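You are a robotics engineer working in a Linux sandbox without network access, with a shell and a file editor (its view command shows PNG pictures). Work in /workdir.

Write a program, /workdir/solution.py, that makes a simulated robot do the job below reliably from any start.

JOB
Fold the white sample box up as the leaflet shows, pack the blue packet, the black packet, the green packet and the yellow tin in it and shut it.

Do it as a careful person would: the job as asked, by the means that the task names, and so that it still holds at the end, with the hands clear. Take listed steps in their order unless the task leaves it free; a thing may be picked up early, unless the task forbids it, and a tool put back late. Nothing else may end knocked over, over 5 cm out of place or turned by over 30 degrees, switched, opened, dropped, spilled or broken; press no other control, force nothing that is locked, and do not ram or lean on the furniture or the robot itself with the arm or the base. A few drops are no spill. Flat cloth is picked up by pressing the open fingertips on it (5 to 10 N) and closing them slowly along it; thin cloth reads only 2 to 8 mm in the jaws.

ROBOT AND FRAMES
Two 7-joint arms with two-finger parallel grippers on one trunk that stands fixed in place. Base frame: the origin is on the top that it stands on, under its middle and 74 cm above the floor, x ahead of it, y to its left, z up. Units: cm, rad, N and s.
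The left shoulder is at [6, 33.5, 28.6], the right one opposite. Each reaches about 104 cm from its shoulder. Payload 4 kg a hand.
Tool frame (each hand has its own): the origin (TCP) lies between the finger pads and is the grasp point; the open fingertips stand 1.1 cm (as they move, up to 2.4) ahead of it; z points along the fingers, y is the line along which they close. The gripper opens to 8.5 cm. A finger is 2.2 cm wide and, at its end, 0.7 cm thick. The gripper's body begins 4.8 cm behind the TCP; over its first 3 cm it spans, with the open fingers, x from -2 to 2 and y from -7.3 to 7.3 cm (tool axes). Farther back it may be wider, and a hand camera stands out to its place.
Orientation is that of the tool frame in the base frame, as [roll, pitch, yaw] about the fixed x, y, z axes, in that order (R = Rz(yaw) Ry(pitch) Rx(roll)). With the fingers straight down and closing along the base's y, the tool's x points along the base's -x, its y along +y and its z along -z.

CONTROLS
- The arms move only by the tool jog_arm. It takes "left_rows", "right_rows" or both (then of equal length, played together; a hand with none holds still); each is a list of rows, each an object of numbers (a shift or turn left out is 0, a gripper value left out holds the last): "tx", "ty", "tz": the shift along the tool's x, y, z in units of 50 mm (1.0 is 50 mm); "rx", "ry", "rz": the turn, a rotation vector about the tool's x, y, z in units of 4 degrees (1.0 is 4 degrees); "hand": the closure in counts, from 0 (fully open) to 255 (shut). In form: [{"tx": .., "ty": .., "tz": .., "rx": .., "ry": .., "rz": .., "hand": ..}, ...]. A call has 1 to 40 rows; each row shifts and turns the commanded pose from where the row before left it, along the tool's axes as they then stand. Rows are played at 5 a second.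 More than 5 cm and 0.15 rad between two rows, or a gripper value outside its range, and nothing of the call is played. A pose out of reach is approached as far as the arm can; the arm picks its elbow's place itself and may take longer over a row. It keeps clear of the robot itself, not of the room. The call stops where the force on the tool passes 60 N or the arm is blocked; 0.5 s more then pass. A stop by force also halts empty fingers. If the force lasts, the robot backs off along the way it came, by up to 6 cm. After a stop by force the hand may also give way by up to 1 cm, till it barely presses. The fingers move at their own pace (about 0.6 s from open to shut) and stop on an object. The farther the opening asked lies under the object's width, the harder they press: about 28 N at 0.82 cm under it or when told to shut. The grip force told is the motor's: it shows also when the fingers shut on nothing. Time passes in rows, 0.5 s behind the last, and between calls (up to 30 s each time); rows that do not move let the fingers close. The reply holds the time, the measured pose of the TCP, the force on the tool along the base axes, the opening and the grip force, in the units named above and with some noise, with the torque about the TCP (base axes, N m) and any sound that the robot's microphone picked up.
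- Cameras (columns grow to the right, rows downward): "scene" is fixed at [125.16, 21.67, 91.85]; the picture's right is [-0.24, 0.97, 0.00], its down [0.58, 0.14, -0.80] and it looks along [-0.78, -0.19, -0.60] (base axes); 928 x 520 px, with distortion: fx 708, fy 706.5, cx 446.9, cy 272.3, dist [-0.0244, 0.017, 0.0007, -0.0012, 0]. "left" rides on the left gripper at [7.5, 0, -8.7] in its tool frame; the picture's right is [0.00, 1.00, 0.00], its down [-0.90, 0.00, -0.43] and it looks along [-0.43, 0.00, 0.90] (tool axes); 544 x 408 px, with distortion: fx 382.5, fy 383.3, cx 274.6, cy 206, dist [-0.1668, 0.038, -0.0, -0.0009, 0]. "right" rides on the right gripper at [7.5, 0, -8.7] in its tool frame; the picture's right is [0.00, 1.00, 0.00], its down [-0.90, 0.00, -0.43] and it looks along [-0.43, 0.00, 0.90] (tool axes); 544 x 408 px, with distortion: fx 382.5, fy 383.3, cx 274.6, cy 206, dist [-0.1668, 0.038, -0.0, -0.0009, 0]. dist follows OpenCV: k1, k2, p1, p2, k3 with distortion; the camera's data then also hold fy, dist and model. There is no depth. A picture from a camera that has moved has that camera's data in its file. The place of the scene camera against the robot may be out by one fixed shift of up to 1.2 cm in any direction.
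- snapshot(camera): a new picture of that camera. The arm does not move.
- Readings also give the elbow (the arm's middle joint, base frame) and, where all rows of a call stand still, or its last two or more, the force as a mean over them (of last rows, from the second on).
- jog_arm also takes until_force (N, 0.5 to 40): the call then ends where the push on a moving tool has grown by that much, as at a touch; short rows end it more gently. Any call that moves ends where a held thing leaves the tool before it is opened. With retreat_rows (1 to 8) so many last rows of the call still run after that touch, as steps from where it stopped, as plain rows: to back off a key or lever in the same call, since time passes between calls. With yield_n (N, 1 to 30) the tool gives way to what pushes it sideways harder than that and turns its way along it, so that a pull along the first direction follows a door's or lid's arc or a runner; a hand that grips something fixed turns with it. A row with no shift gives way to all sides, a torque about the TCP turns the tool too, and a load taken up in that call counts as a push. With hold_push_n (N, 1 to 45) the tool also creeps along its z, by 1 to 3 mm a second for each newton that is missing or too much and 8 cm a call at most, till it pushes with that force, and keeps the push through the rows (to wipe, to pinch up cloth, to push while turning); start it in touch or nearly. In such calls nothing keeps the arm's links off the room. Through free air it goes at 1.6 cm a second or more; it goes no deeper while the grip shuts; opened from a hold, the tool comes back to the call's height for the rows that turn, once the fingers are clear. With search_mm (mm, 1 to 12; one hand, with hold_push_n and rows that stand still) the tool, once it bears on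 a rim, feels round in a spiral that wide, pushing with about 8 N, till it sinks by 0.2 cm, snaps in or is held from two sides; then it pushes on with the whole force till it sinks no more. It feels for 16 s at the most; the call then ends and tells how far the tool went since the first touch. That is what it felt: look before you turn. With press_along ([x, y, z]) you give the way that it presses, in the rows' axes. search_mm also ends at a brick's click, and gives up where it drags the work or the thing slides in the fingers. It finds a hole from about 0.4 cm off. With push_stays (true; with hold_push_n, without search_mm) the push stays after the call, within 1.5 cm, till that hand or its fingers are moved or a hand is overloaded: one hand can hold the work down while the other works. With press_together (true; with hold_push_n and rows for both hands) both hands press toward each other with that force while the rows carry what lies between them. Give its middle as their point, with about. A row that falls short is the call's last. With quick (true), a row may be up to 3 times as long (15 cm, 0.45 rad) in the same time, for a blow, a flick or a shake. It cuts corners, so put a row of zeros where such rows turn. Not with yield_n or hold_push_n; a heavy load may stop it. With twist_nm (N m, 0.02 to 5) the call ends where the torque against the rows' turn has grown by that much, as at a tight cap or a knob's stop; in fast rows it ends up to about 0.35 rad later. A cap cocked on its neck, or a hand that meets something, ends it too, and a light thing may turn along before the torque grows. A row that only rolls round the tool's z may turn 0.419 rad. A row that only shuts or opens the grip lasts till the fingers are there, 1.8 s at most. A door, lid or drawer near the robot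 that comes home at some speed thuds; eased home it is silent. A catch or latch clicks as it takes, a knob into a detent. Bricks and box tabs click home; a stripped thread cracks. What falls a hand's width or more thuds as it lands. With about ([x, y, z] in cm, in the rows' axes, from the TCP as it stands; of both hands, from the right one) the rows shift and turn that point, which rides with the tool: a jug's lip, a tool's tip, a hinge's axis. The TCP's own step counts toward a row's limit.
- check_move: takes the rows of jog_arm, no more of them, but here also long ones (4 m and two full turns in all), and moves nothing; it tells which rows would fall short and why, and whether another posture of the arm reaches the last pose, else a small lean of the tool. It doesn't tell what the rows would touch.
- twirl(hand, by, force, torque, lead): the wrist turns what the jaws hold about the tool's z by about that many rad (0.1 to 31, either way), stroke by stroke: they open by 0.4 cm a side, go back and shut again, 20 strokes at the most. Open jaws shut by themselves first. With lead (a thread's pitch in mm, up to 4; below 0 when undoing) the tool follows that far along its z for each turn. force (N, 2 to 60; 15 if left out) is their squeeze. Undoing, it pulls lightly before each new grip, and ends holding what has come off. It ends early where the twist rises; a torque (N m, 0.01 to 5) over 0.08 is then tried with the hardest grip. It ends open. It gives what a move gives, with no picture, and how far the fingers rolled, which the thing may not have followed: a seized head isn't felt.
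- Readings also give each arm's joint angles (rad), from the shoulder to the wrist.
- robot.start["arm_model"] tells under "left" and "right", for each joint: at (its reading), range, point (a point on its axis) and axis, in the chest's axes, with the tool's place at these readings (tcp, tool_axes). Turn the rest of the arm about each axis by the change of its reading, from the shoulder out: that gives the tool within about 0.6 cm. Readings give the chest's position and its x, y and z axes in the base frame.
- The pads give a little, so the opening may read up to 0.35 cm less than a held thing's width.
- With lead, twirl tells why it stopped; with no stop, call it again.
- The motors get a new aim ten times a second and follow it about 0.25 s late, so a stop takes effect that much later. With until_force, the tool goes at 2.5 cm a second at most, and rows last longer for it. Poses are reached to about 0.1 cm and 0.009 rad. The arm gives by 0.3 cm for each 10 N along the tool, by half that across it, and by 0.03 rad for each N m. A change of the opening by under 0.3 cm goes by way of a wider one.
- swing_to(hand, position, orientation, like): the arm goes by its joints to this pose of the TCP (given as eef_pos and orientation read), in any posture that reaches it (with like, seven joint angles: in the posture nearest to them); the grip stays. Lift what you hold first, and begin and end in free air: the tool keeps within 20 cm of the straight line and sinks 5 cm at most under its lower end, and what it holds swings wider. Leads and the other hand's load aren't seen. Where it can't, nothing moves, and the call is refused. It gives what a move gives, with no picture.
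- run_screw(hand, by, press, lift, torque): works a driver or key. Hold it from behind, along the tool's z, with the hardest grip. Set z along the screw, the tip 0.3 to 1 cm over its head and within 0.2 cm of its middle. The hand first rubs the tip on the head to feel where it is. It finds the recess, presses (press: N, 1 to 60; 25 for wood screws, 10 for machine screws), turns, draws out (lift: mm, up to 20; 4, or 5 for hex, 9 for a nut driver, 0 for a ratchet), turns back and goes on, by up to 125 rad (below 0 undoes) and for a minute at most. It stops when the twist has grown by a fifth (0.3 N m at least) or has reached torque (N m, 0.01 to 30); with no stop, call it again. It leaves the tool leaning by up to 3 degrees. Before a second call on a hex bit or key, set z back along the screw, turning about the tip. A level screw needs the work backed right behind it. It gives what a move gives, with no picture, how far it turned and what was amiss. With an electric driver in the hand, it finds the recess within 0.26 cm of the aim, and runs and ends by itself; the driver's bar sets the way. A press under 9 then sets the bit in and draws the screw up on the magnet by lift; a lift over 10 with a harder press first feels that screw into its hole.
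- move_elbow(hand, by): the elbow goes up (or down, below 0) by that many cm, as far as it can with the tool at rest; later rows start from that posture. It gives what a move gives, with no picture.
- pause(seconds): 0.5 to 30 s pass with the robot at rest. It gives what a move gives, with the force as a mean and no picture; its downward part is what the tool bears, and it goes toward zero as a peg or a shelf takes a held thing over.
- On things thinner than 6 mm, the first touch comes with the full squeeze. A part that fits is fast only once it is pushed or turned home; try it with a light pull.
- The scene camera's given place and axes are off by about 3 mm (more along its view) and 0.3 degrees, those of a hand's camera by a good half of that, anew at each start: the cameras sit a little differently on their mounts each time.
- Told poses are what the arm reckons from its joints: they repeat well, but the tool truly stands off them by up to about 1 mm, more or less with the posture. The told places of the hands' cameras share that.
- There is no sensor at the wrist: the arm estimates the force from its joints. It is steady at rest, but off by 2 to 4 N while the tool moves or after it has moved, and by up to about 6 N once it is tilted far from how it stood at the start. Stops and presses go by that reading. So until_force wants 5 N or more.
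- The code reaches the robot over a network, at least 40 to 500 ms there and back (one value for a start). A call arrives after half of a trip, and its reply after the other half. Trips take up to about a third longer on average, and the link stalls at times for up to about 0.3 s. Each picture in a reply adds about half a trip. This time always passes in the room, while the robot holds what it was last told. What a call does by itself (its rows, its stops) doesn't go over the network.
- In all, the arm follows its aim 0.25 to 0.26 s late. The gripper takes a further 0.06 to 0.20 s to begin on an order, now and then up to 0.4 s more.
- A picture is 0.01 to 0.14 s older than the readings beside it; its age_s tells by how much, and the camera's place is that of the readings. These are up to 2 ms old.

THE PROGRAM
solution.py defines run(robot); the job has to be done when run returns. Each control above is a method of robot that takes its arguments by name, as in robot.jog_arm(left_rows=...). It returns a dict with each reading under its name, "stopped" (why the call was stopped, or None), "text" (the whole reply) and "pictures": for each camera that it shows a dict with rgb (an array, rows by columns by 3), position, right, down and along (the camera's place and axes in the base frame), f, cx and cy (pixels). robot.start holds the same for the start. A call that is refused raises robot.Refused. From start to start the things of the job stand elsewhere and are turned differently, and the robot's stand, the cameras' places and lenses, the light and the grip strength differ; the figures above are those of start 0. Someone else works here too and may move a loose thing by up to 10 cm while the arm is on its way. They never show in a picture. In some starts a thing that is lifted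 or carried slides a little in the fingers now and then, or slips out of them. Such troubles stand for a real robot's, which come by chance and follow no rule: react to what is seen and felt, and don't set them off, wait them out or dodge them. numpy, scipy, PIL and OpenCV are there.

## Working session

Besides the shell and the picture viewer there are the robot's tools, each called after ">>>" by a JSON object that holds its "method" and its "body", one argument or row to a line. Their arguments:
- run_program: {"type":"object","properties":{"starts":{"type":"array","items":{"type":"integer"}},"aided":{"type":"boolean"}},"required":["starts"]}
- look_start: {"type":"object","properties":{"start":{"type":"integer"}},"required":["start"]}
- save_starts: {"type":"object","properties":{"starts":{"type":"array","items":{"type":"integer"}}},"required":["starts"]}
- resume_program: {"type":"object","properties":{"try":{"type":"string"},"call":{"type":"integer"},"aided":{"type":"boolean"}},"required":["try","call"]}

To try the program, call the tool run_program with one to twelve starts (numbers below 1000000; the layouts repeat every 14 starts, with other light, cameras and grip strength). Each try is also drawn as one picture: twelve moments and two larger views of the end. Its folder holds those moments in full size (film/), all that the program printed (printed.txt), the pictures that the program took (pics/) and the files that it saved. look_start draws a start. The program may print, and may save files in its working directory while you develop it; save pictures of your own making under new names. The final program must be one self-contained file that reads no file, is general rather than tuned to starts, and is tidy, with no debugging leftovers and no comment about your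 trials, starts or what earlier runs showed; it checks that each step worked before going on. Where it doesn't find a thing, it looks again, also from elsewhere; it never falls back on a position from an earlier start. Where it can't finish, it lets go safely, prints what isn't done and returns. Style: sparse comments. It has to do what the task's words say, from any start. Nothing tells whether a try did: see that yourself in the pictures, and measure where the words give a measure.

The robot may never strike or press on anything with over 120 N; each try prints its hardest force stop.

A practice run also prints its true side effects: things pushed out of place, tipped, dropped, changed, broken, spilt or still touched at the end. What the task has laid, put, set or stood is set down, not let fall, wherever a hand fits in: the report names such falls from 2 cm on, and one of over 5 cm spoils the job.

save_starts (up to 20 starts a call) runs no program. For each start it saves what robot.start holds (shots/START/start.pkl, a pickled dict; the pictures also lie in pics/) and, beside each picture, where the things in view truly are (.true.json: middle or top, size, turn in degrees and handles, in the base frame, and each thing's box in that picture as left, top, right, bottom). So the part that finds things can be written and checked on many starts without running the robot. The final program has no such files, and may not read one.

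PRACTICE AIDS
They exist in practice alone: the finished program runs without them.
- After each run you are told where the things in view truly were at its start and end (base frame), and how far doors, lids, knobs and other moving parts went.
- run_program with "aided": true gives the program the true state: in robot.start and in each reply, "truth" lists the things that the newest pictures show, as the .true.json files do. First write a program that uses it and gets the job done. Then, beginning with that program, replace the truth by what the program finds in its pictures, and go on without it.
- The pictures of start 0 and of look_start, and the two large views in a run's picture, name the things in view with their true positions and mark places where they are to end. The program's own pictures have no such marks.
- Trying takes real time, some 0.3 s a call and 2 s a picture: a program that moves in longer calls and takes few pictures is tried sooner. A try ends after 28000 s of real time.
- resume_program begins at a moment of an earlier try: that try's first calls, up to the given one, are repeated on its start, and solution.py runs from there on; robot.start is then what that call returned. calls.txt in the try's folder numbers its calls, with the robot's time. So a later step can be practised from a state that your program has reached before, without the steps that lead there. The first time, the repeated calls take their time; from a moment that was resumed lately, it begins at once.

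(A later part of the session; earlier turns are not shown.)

View /tmp/m0.png

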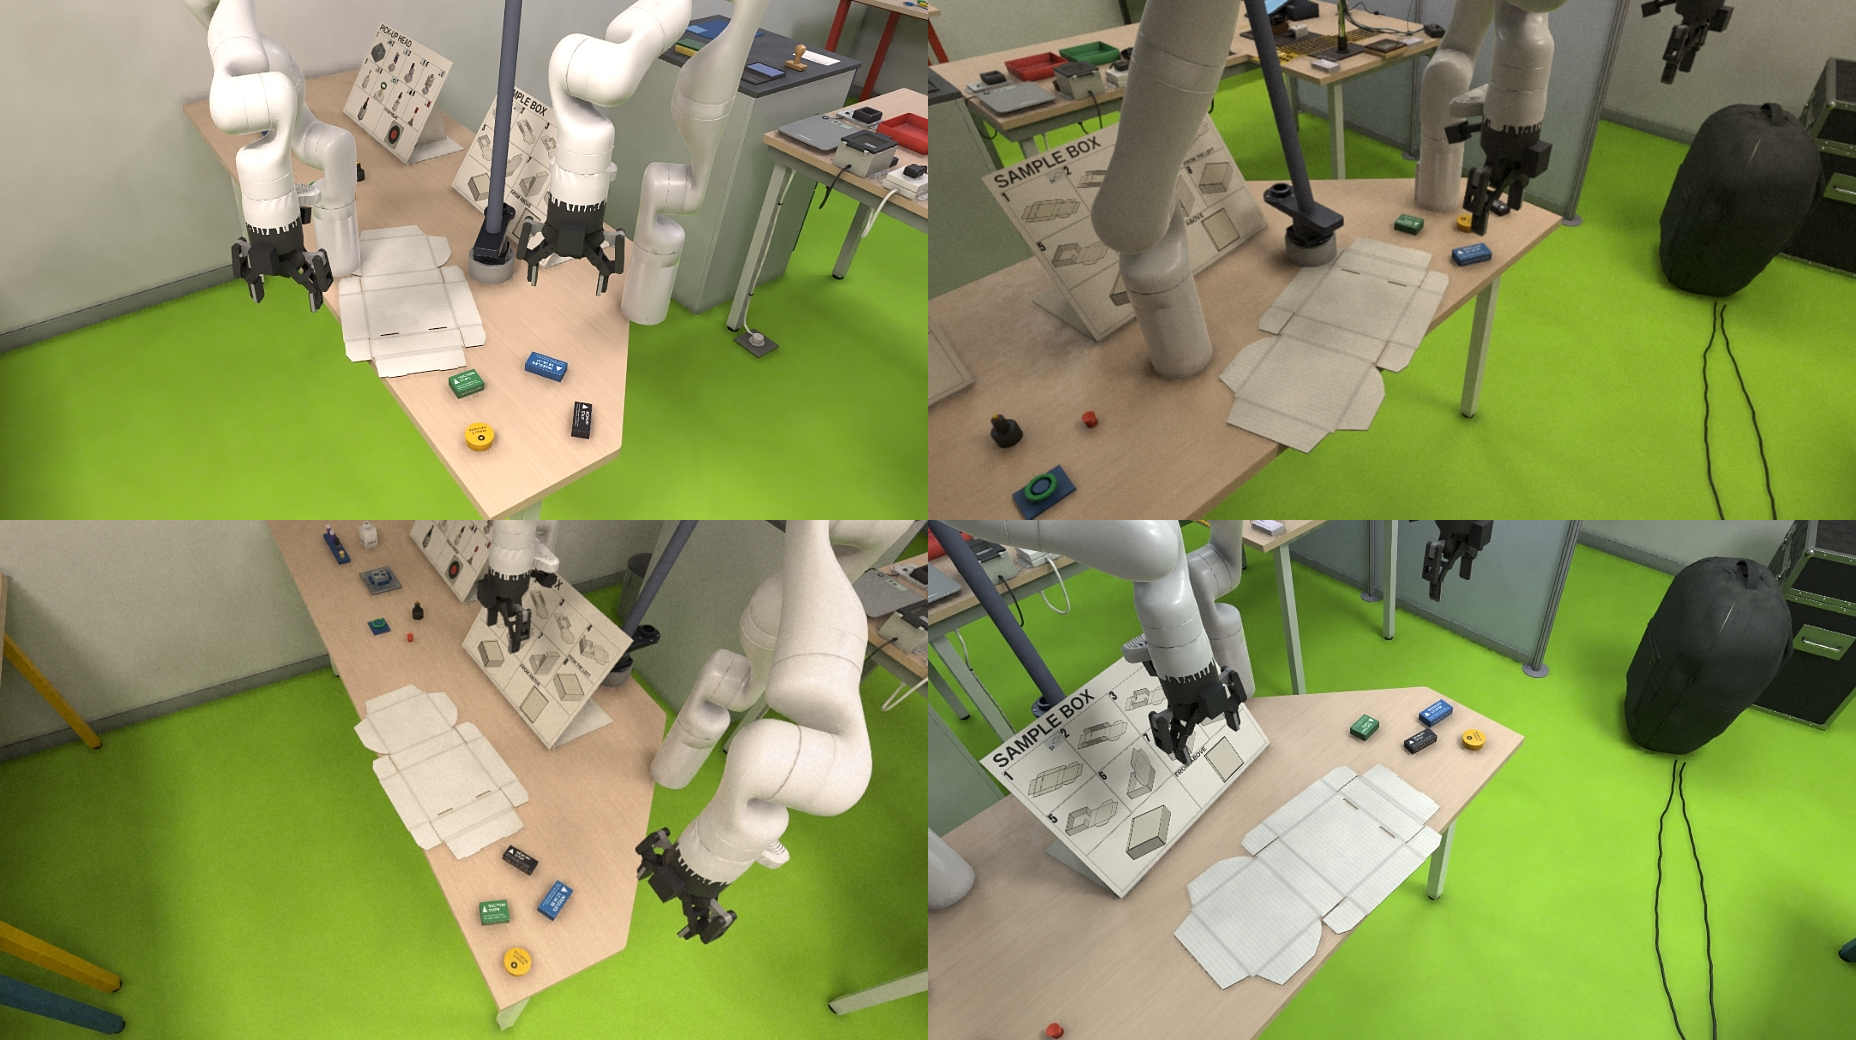

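View /tmp/m4.png

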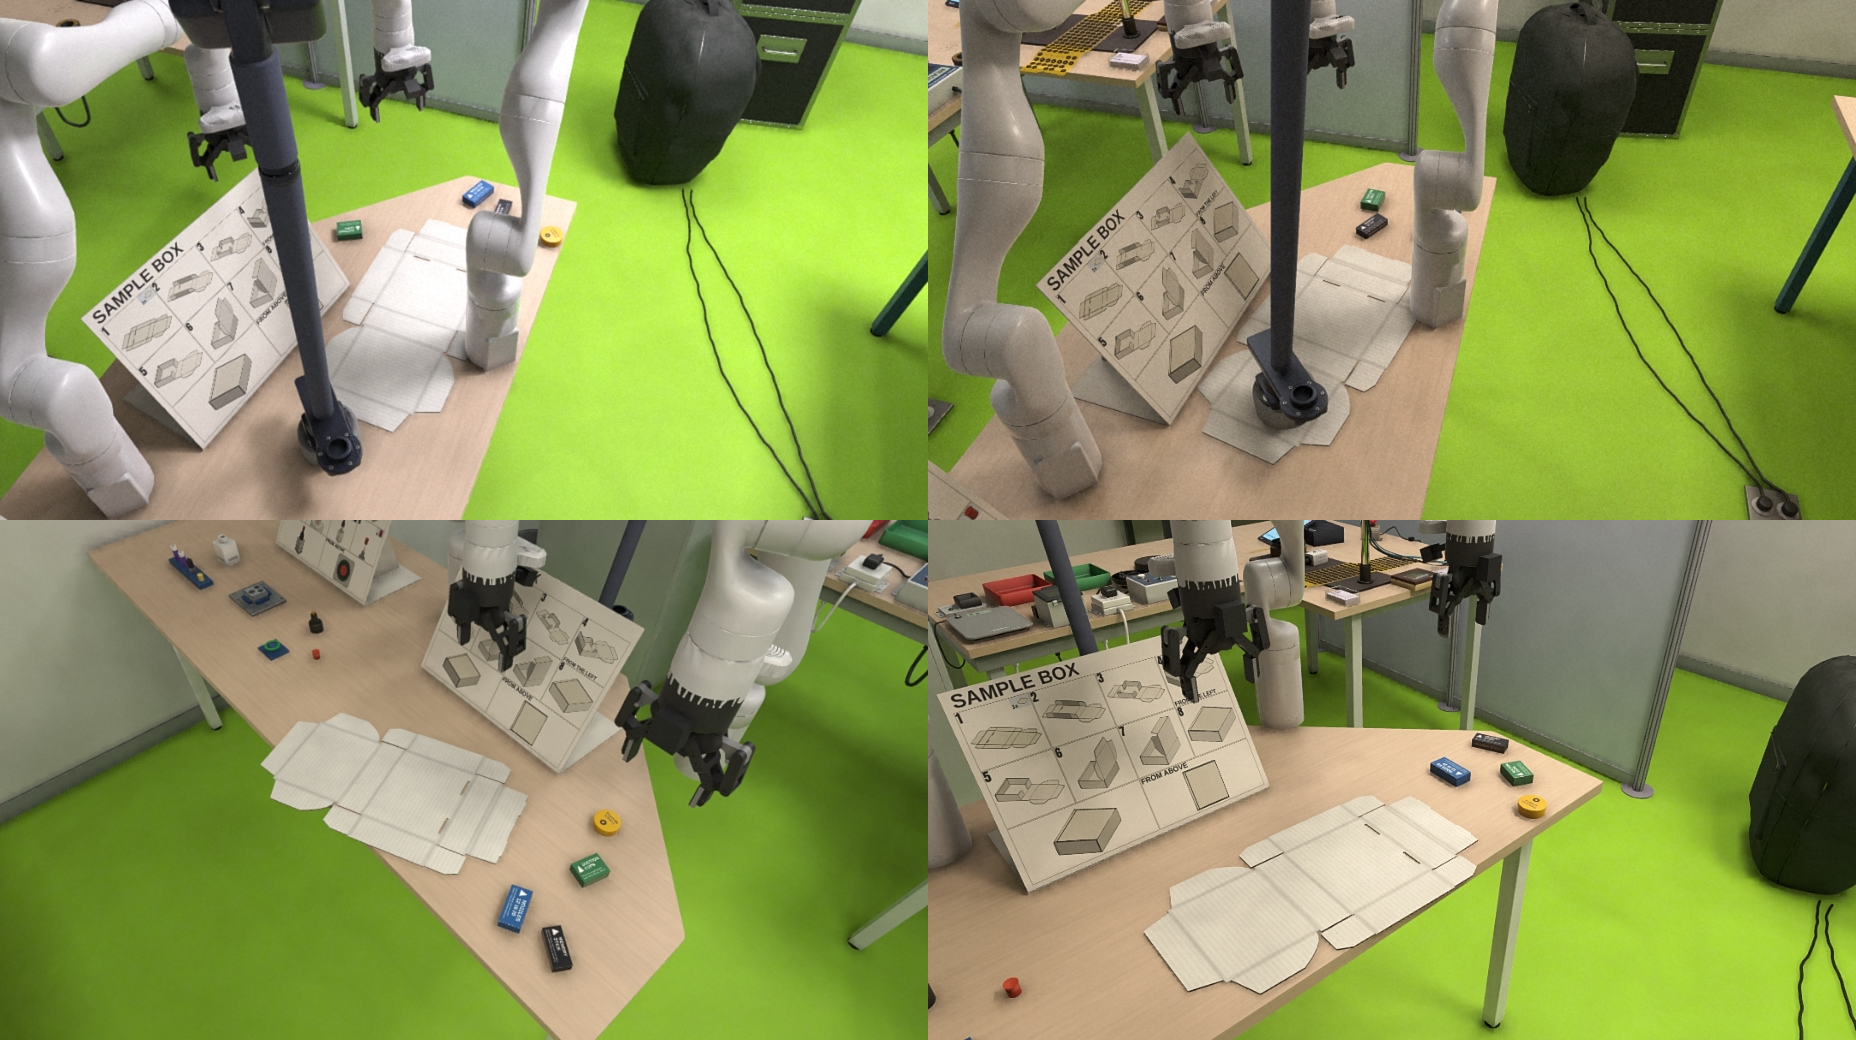

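View /tmp/m8.png

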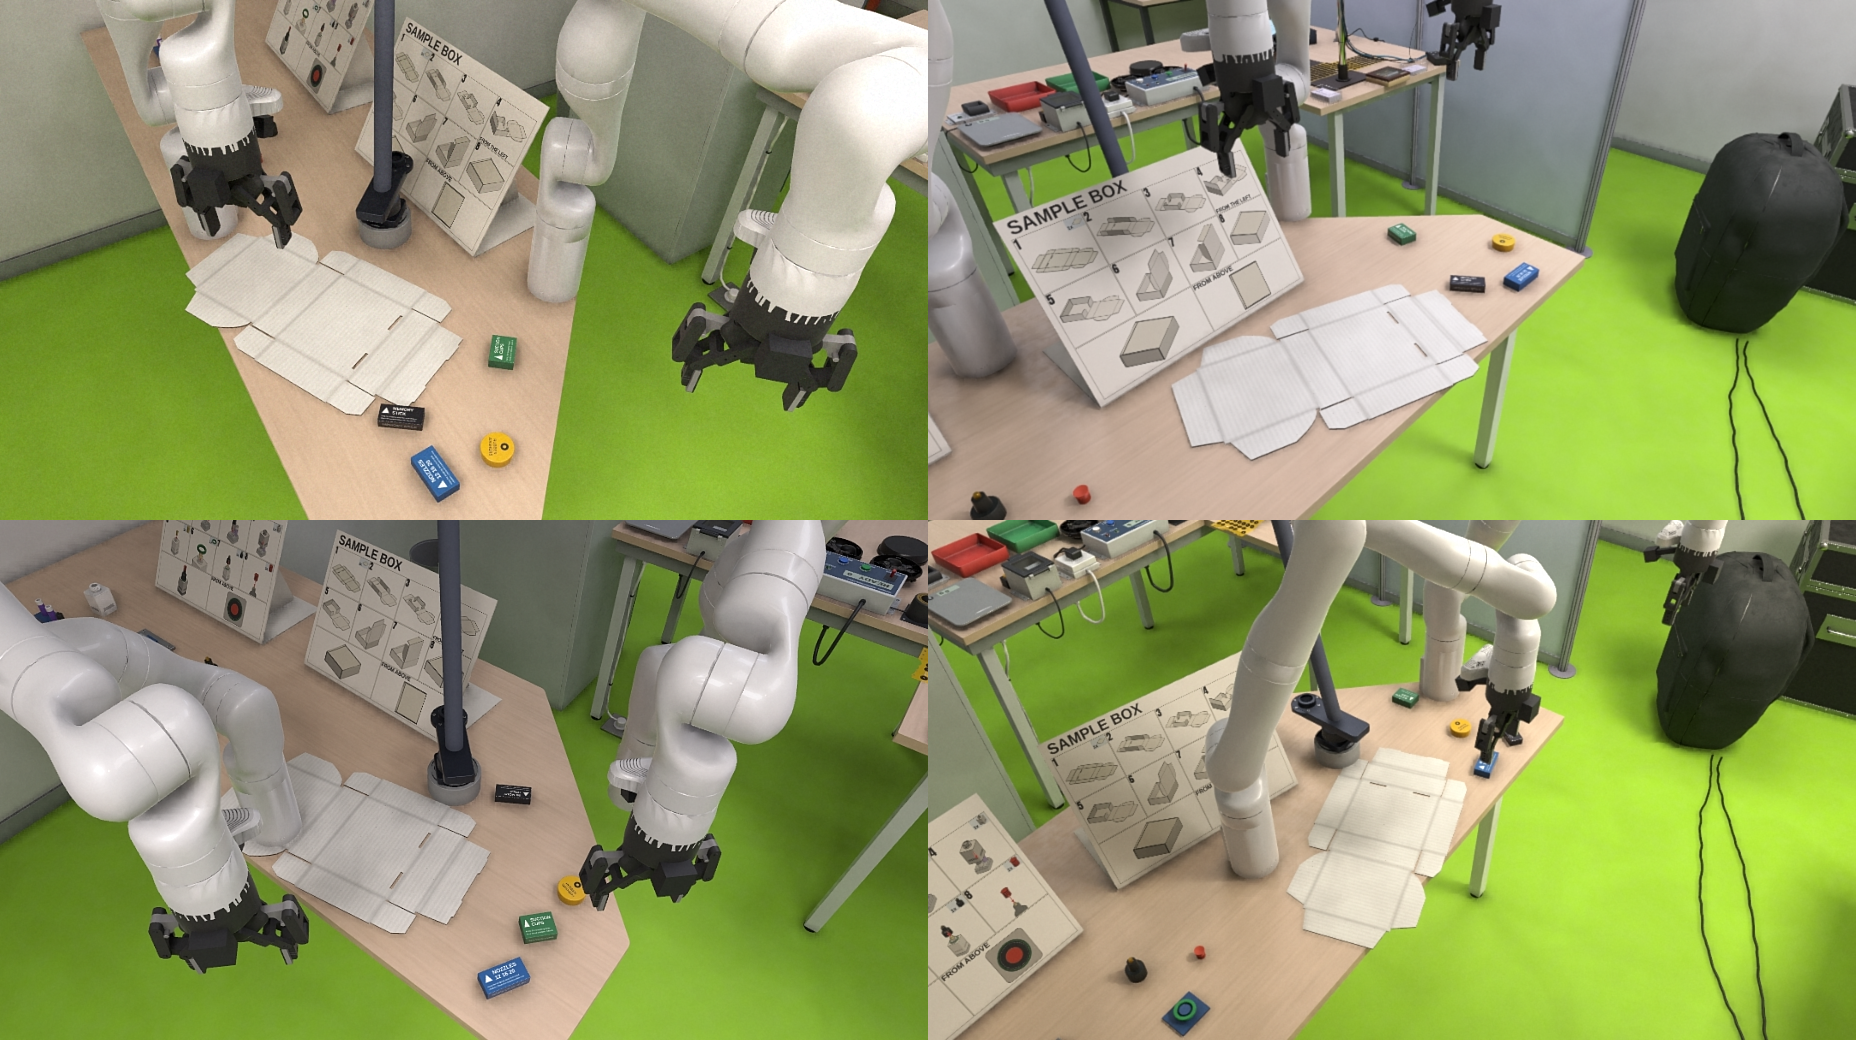

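View /tmp/m12.png

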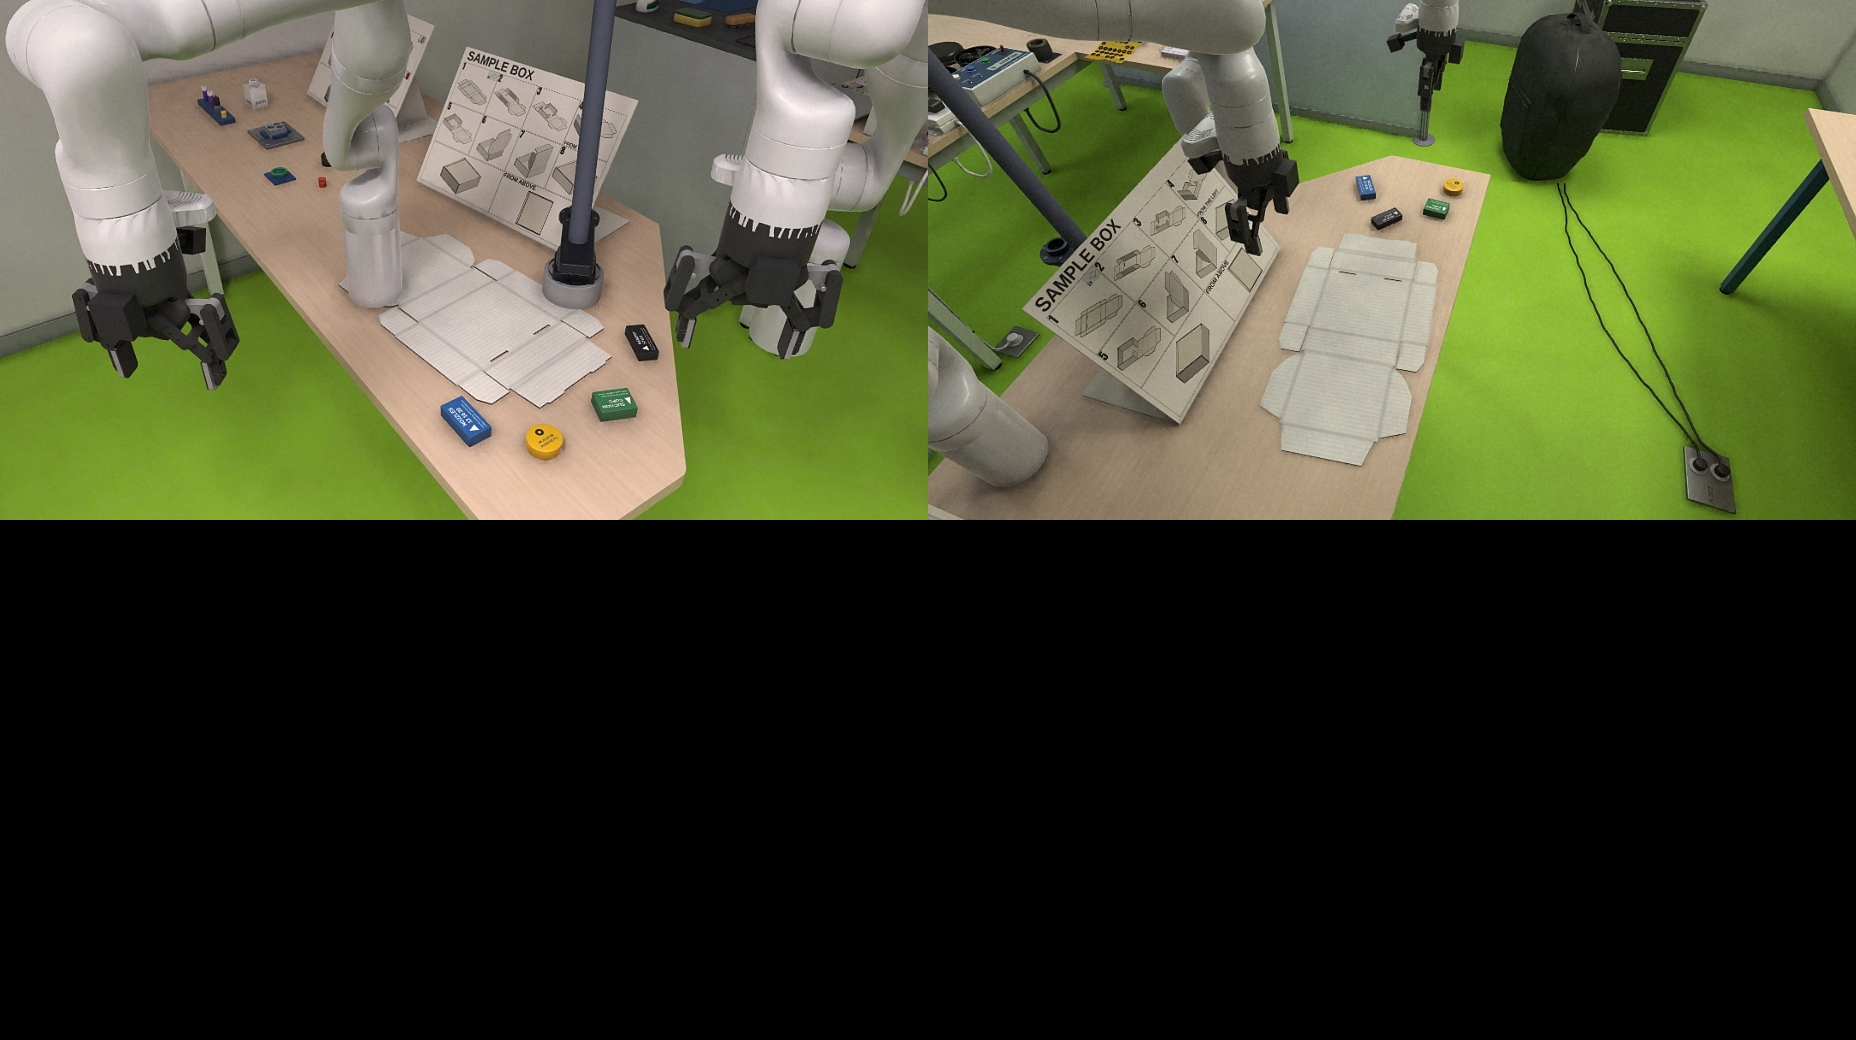

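```bash
cd /workdir && python3 -c "
import json, numpy as np
seen={}
for s in range(14):
    for cam in ['scene','left','right']:
        d=json.load(open(f'shots/{s}/pics/000_{cam}.true.json'))
        T={t['name']:t for t in d['things']}
        if 'white sample box inside' not in T: continue
        ins=T['white sample box inside']; c=np.array(ins['top']); 
        ax=[t for t in d['things'] if t['name']=='white sample box front wall']
        a=np.radians(ins['yaw']); R=np.array([[np.cos(a),np.sin(a),0],[-np.sin(a),np.cos(a),0],[0,0,1]])
        c[2]=0
        for t in d['things']:
            if 'moves' in t:
                seen.setdefault(t['name'],[]).append((R@(np.array(t['centre'])-c),R@(np.array(t['pivot'])-c),R@np.array(t['axis']),R@(np.array(t['handles'][0])-c) if 'handles' in t else np.zeros(3),t['shut_open'],t['now']))
            else: seen.setdefault('#'+t['name'],[]).append(0)
np.set_printoptions(precision=2,suppress=True)
for k,v in seen.items():
    if k[0]=='#': print(k,len(v)); continue
    print(k,len(v),'c',np.mean([x[0] for x in v],0),'p',np.mean([x[1] for x in v],0),'ax',np.mean([x[2] for x in v],0),'h',np.mean([x[3] for x in v],0),v[0][4],set(x[5] for x in v))
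"
python3 -c "
from PIL import Image
a=Image.open('/workdir/shots/7/pics/000_scene.png').crop((0,100,370,390)).resize((1480,1160),Image.LANCZOS); a.save('/tmp/a.png')
a=Image.open('/workdir/shots/7/pics/000_scene.png').crop((200,260,570,490)).resize((1480,920),Image.LANCZOS); a.save('/tmp/b.png')
"
```

```text
#white sample box 42
#blue packet 39
#white sample box inside 42
#black packet 42
#green packet 42
#yellow tin 39
white sample box left front ear 21 c [-11.2  -10.42   0.2 ] p [-11.27  -7.49   0.2 ] ax [-1.  0.  0.] h [-10.2  -12.71   0.2 ] [90.0, 0.0] {-0.0}
white sample box inner wall 33 c [ -0.   -16.14   0.2 ] p [  0.01 -13.61   0.2 ] ax [-1.  0.  0.] h [  0.01 -17.84   0.2 ] [90.0, 0.0] {-0.0}
white sample box wall top 36 c [  0.  -13.3   0.2] p [ -0.   -12.94   0.2 ] ax [-1.  0.  0.] h [0. 0. 0.] [90.0, 0.0] {-0.0}
white sample box front wall 30 c [ -0.   -10.42   0.2 ] p [-0.   -7.84  0.2 ] ax [-1.  0.  0.] h [0. 0. 0.] [90.0, 0.0] {-0.0}
white sample box left side 21 c [-11.22  -0.19   0.2 ] p [-8.66 -0.19  0.2 ] ax [0. 1. 0.] h [0. 0. 0.] [90.0, 0.0] {0.0}
white sample box right front ear 27 c [ 11.2  -10.43   0.2 ] p [11.26 -7.52  0.2 ] ax [-1.  0.  0.] h [ 10.76 -12.7    0.2 ] [90.0, 0.0] {-0.0}
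white sample box left back ear 24 c [-11.19  10.05   0.2 ] p [-11.26   7.15   0.2 ] ax [ 1. -0.  0.] h [-10.16  12.22   0.2 ] [90.0, 0.0] {0.0}
white sample box left lid wing 15 c [-10.17  20.05   0.2 ] p [-8.19 19.77  0.2 ] ax [0. 1. 0.] h [-11.69  21.27   0.2 ] [90.0, 0.0] {-0.0}
white sample box back wall 30 c [-0.01 10.05  0.2 ] p [0.   7.49 0.2 ] ax [ 1. -0.  0.] h [0. 0. 0.] [90.0, 0.0] {-0.0}
white sample box lid 24 c [ 0.   19.74  0.2 ] p [-0.   12.59  0.2 ] ax [ 1. -0.  0.] h [0. 0. 0.] [90.0, 0.0] {-0.0}
white sample box right side 33 c [11.2  -0.19  0.2 ] p [ 8.63 -0.17  0.2 ] ax [-0. -1.  0.] h [0. 0. 0.] [90.0, 0.0] {-0.0}
#leaflet 24
white sample box right back ear 24 c [11.19 10.01  0.2 ] p [11.28  7.15  0.2 ] ax [ 1. -0.  0.] h [10.77 12.18  0.2 ] [90.0, 0.0] {0.0}
white sample box right lid wing 18 c [10.13 20.07  0.2 ] p [ 8.18 19.73  0.2 ] ax [-0. -1.  0.] h [11.68 21.25  0.2 ] [90.0, 0.0] {0.0}
white sample box lid flap 12 c [ 0.02 28.98  0.2 ] p [ 0.02 26.87  0.2 ] ax [ 1. -0.  0.] h [ 0.03 30.36  0.2 ] [90.0, 0.0] {0.0}
```

View /tmp/a.png

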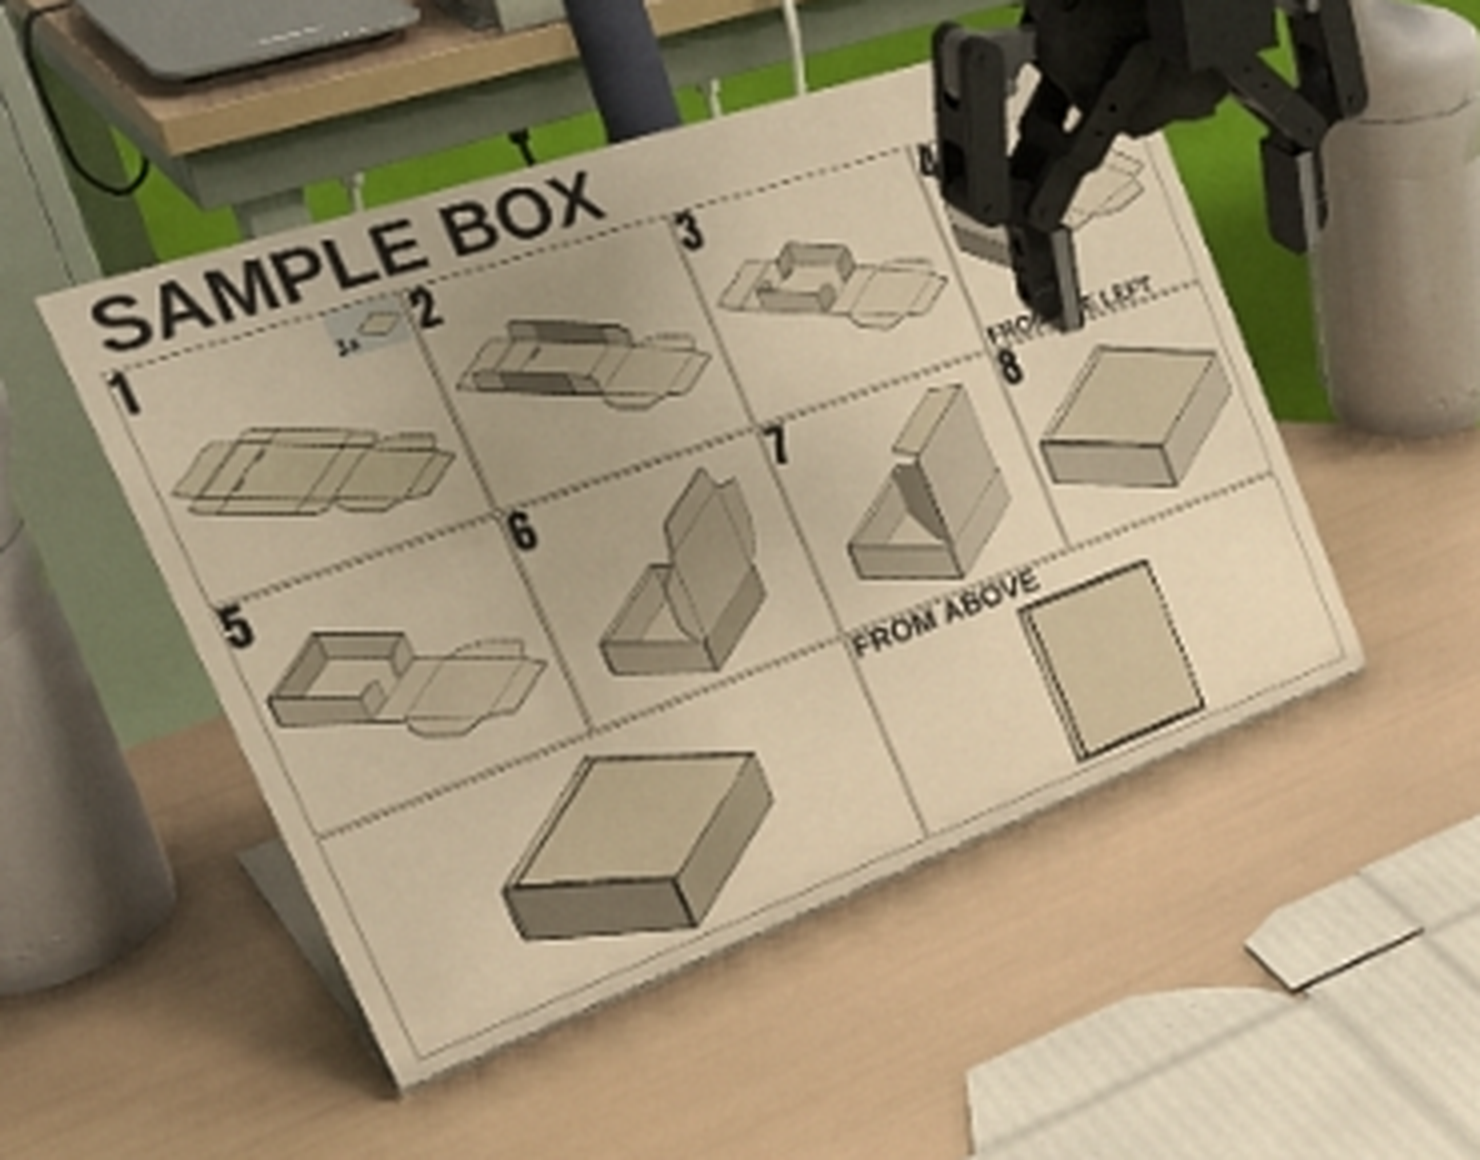

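View /tmp/b.png

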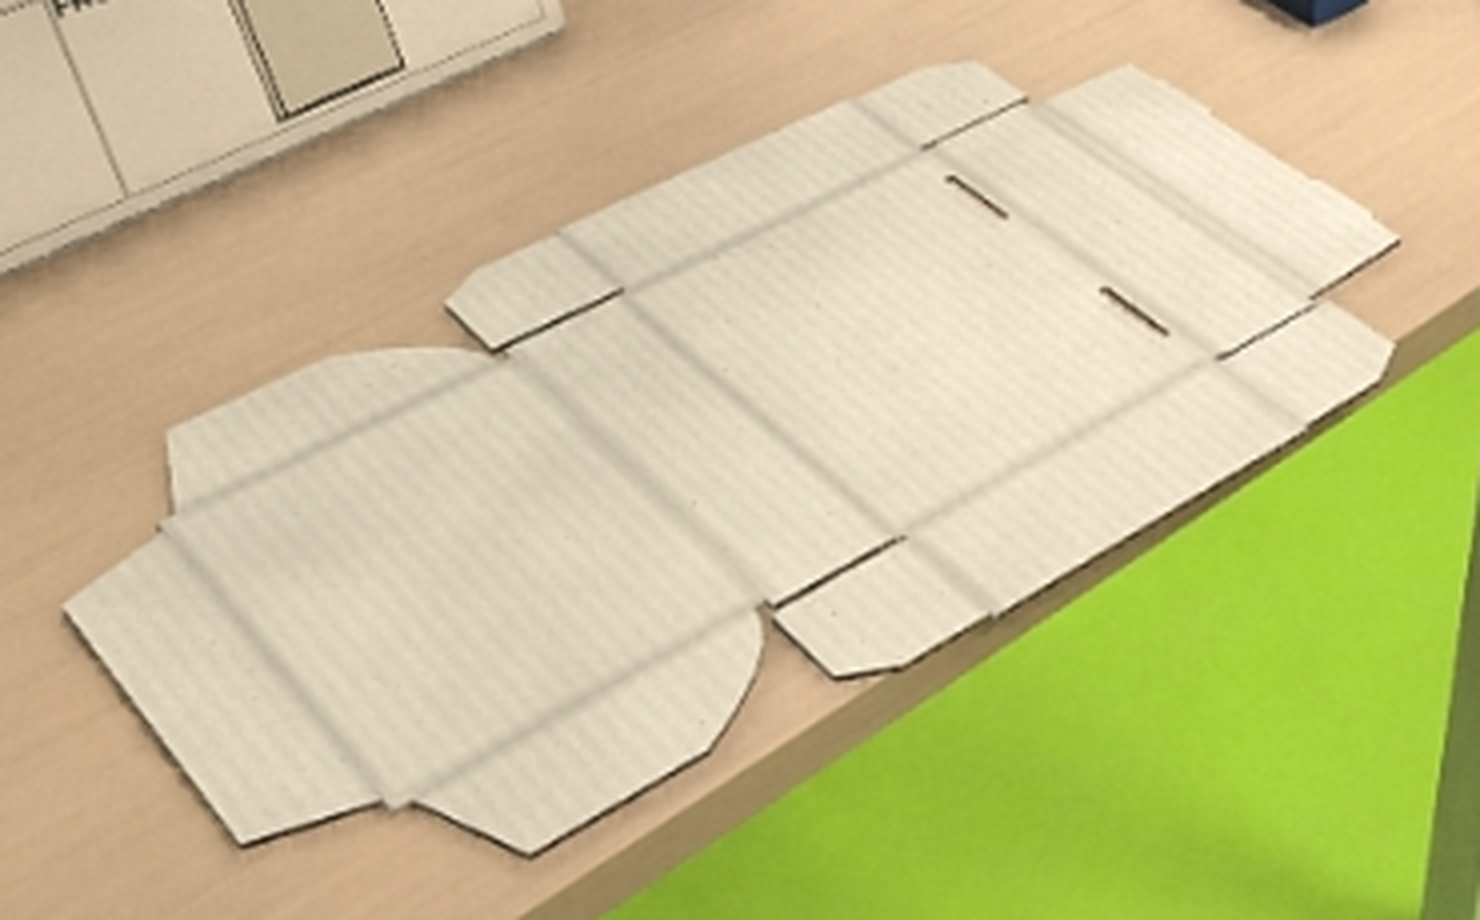

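```bash
mkdir -p /workdir/dev && cd /workdir/dev && cat > util.py <<'E'
import pickle, json, numpy as np, cv2
from PIL import Image
def load(s): return pickle.load(open(f'/workdir/shots/{s}/start.pkl','rb'))
def truth(s,cam='scene'):
    return {t['name']:t for t in json.load(open(f'/workdir/shots/{s}/pics/000_{cam}.true.json'))['things']}
def project(p,P):
    d=np.asarray(P,float)-np.asarray(p['position'])
    z=d@np.asarray(p['along']); x=d@np.asarray(p['right'])/z; y=d@np.asarray(p['down'])/z
    k1,k2,p1,p2,k3=p.get('dist',[0]*5)
    r2=x*x+y*y; g=1+r2*(k1+r2*(k2+r2*k3))
    xd=x*g+2*p1*x*y+p2*(r2+2*x*x); yd=y*g+p1*(r2+2*y*y)+2*p2*x*y
    bad=(z<=0)|(r2>1.6)
    return np.where(bad[...,None],-1e4,np.stack([p['cx']+p['f']*xd,p['cy']+p.get('fy',p['f'])*yd],-1))
def loadpic(path):
    p=json.load(open(path.replace('.png','.json'))); p['rgb']=np.array(Image.open(path).convert('RGB')); return p
def warp(p,P):
    uv=project(p,P).astype(np.float32)
    return cv2.remap(p['rgb'],uv[...,0],uv[...,1],cv2.INTER_CUBIC)
E
cat > maps.py <<'E'
from util import *
ims=[]
for s in range(14):
    p=load(s)['pictures']['scene']
    k=3
    X,Y=np.meshgrid(np.arange(85,-45,-1/k),np.arange(75,-75,-1/k),indexing='ij')
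    im=warp(p,np.stack([X,Y,0*X],-1)).copy()
    f=lambda x,y:(int((75-y)*k),int((85-x)*k))
    for c,r in(((6,33),4.6),((6,-33),4.6),((0,0),4.5)): cv2.circle(im,f(*c),int(r*k),(255,0,0),2)
    for c in((6,33),(6,-33)): cv2.circle(im,f(*c),int(24.4*k),(0,0,255),1)
    cv2.putText(im,str(s),(5,25),0,1,(255,0,255),2)
    ims.append(im)
ims+= [0*ims[0]]*2
for j in range(2):
    Image.fromarray(np.vstack([np.hstack(ims[j*8+i*4:j*8+i*4+4]) for i in range(2)])).save(f'/tmp/map{j}.png')
E
python3 maps.py; python3 - <<'E'
import importlib.metadata as m
print(sorted((d.metadata['Name'],d.version) for d in m.distributions()))
E
```

```text
[('PyOpenGL', '3.1.10'), ('absl-py', '2.2.2'), ('etils', '1.12.0'), ('fsspec', '2024.12.0'), ('glfw', '2.10.0'), ('importlib_resources', '6.4.4'), ('mujoco', '3.10.0'), ('numpy', '2.3.5'), ('opencv-python-headless', '4.12.0.88'), ('pillow', '12.3.0'), ('scipy', '1.16.1'), ('typing_extensions', '4.15.0'), ('zipp', '3.21.0')]
```

View /tmp/map0.png

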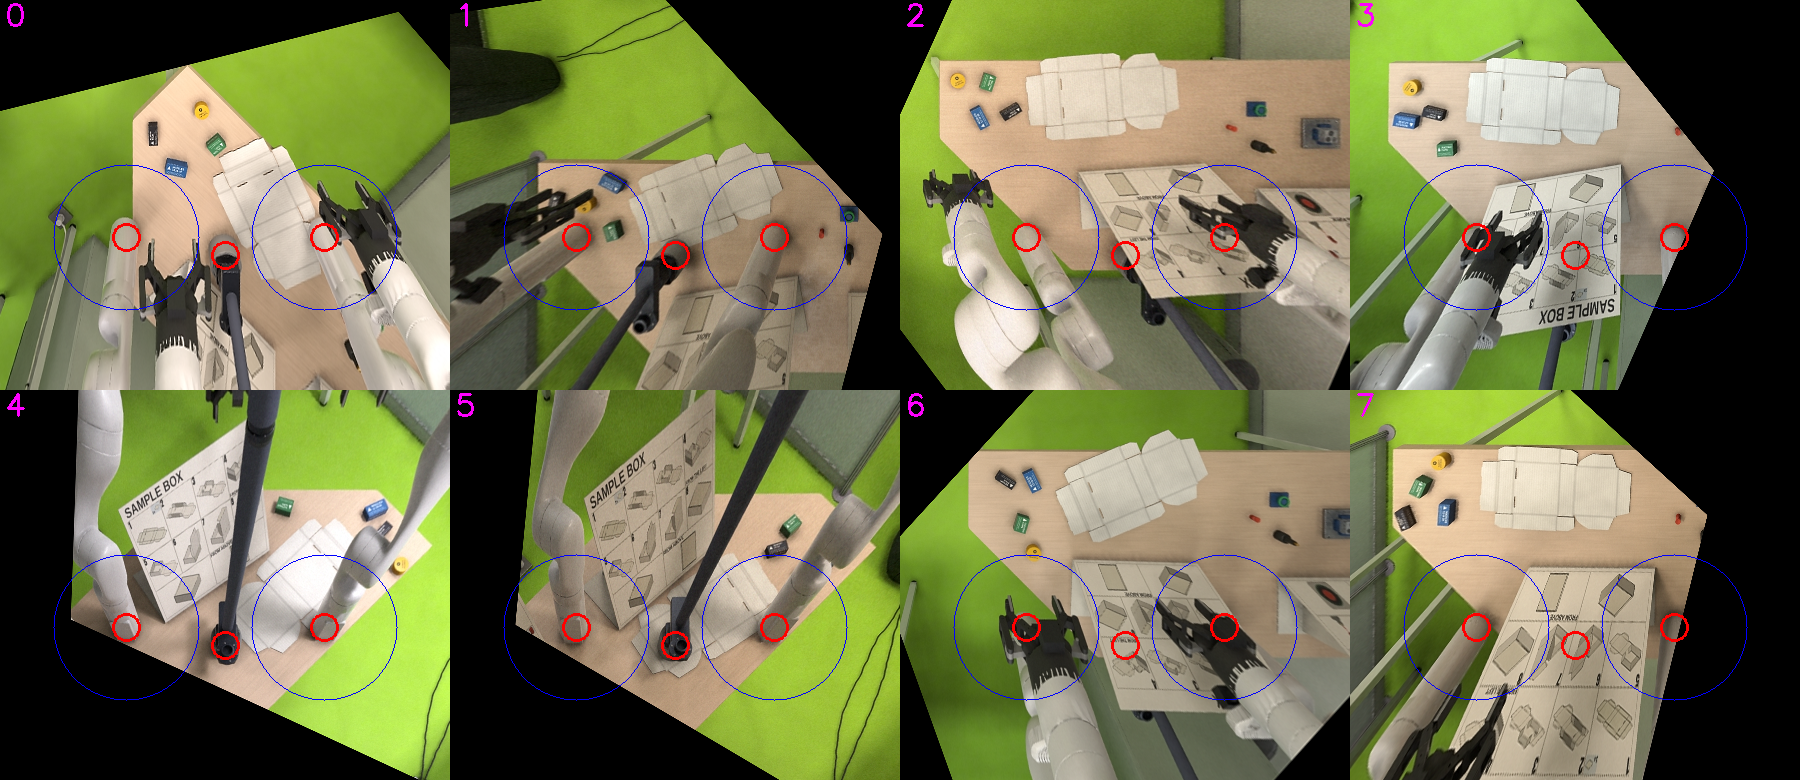

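View /tmp/map1.png

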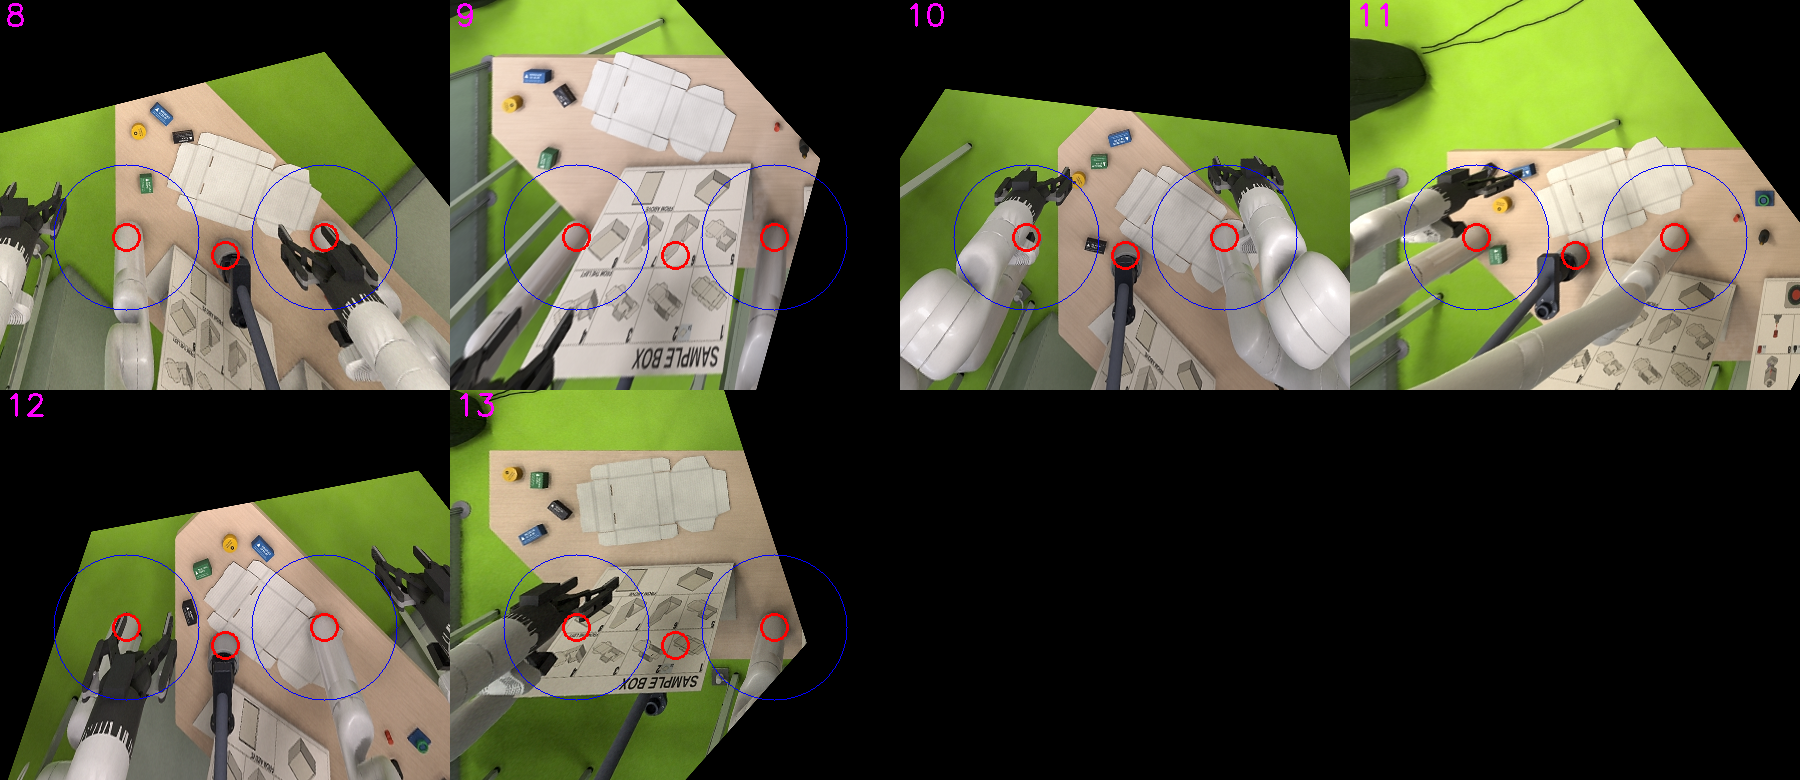

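```bash
cd /workdir/dev && cat > lib0.py <<'E'
import numpy as np, cv2, time, pickle
from scipy.spatial.transform import Rotation as Rot
np.set_printoptions(precision=2,suppress=True,linewidth=160)
Z=np.array([0,0,1.0])
def unit(v):
    v=np.asarray(v,float); return v/np.linalg.norm(v)
def frame(z,y):
    z=unit(z); y=np.asarray(y,float); y=unit(y-z*(y@z)); return np.stack([np.cross(y,z),y,z],1)
def rv(v): return Rot.from_rotvec(v).as_matrix()
def logm(R): return Rot.from_matrix(R).as_rotvec()
class Rig:
    def __init__(s,robot):
        s.robot=robot; s.take(robot.start); s.cmd={h:s.pose(h) for h in('left','right')}
    def take(s,r):
        s.r=r
        if r.get('truth'): s.truth={t['name'].replace('white sample box ',''):t for t in r['truth']}
        return r
    def pose(s,h):
        return np.array(s.r[h+'_eef_pos'],float),Rot.from_euler('xyz',s.r[h+'_orientation']).as_matrix()
    def force(s,h): return np.array(s.r[h+'_force'])
    def sync(s,h): s.cmd[h]=s.pose(h)
    def rows(s,h,way,step=2.5,turn=0.1):
        p,R=s.cmd[h]; out=[]
        for w in way:
            q,Q=w[0],w[1]; q=np.asarray(q,float)
            v=logm(R.T@Q); n=max(1,int(np.ceil(max(np.linalg.norm(q-p)/step,np.linalg.norm(v)/turn))))
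            d=(q-p)/n
            for i in range(n):
                t=R.T@d/5; r=v/n/np.radians(4)
                row=dict(tx=t[0],ty=t[1],tz=t[2],rx=r[0],ry=r[1],rz=r[2])
                if len(w)>2 and w[2] is not None: row['hand']=w[2]
                out.append({k:float(x) for k,x in row.items()}); p=p+d; R=R@rv(v/n)
        return out,(p,R)
    def go(s,h,way,step=2.5,turn=0.1,**kw):
        rows,end=s.rows(h,way,step,turn)
        for i in range(0,len(rows),40):
            r=s.take(s.robot.jog_arm(**{h+'_rows':rows[i:i+40]},**kw))
            if r['stopped']:
                s.sync(h); return r
        s.cmd[h]=end
        return r
    def grip(s,h,c,n=4):
        return s.take(s.robot.jog_arm(**{h+'_rows':[{'hand':c}]*n}))
    def swing(s,h,p,R,**kw):
        r=s.take(s.robot.swing_to(hand=h,position=[float(x) for x in p],orientation=[float(x) for x in Rot.from_matrix(R).as_euler('xyz')],**kw)); s.sync(h); return r
    def snap(s,c): return s.take(s.robot.snapshot(camera=c))
    def show(s,h,tag=''):
        p,R=s.pose(h); print(tag,h,'t',s.r['clock'],'p',p,'cmd-p',s.cmd[h][0]-p,'F',s.force(h),'gap',s.r[h+'_finger_gap'],'gf',s.r[h+'_gripper_force'],s.r['stopped'] or '')
E
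cat > e1.py <<'E'
def run(robot):
    g=Rig(robot)
    t=g.truth['inside']; a=np.radians(t['yaw']); B=rv([0,0,a]); c=np.array(t['top']); c[2]=0; c=c-B@[0,.17,0]
    D=frame([0,0,-1],[0,1,0])
    t0=time.time()
    r=g.go('right',[(g.cmd['right'][0]+[0,0,3],D)]); print(r['text']); print(r.keys(),r['pictures'].keys())
    print(time.time()-t0)
    # camera straight down
    Rc=rv([0,np.radians(25.5),0])@D
    for h,y in(('left',-6),('right',18)):
        P=c+B@[0,y,0]
        home=g.cmd[h]
        cam=P+[0,0,30]
        g.go(h,[(cam-Rc@[7.5,0,-8.7],Rc)],4); g.show(h); g.snap(h)
        for x in(-8,8):
          for dy in(-7,7):
            cam=P+B@[x,dy,17]
            g.go(h,[(cam-Rc@[7.5,0,-8.7],Rc)],4); g.snap(h)
        g.go(h,[home],4)
    h='right'
    P=c+B@[0,0,0]
    g.go(h,[(P+[0,0,20],D,255),(P+[0,0,4],D)],4); g.show(h)
    r=g.go(h,[(P+[0,0,0],D)],0.2,until_force=6); g.show(h,'touch'); print(r['text'])
    g.grip(h,255); g.show(h,'rest')
    g.go(h,[(g.cmd[h][0]-[0,0,.3],D)]); g.show(h,'press')
    g.grip(h,255); g.show(h,'rest')
    g.go(h,[(g.cmd[h][0]-[0,0,.3],D)]); g.show(h,'press')
    g.go(h,[(g.cmd[h][0]+[0,0,3],D)]); g.show(h,'up')
    for cnt in(0,60,120,180,220):
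        g.grip(h,cnt); 
        r=g.go(h,[(P+[0,0,0],D)],0.2,until_force=6); g.show(h,'touch %d'%cnt)
        g.go(h,[(P+[0,0,3.2],D)]); g.show(h)
    print(robot.check_move(right_rows=[{'tz':-1}])['text'])
    print(robot.pause(seconds=1)['text'])
    g.snap('scene'); print(g.r['text']); print(g.r['truth'])
E
cat lib0.py e1.py > ../solution.py
```

```text
(no output)
```

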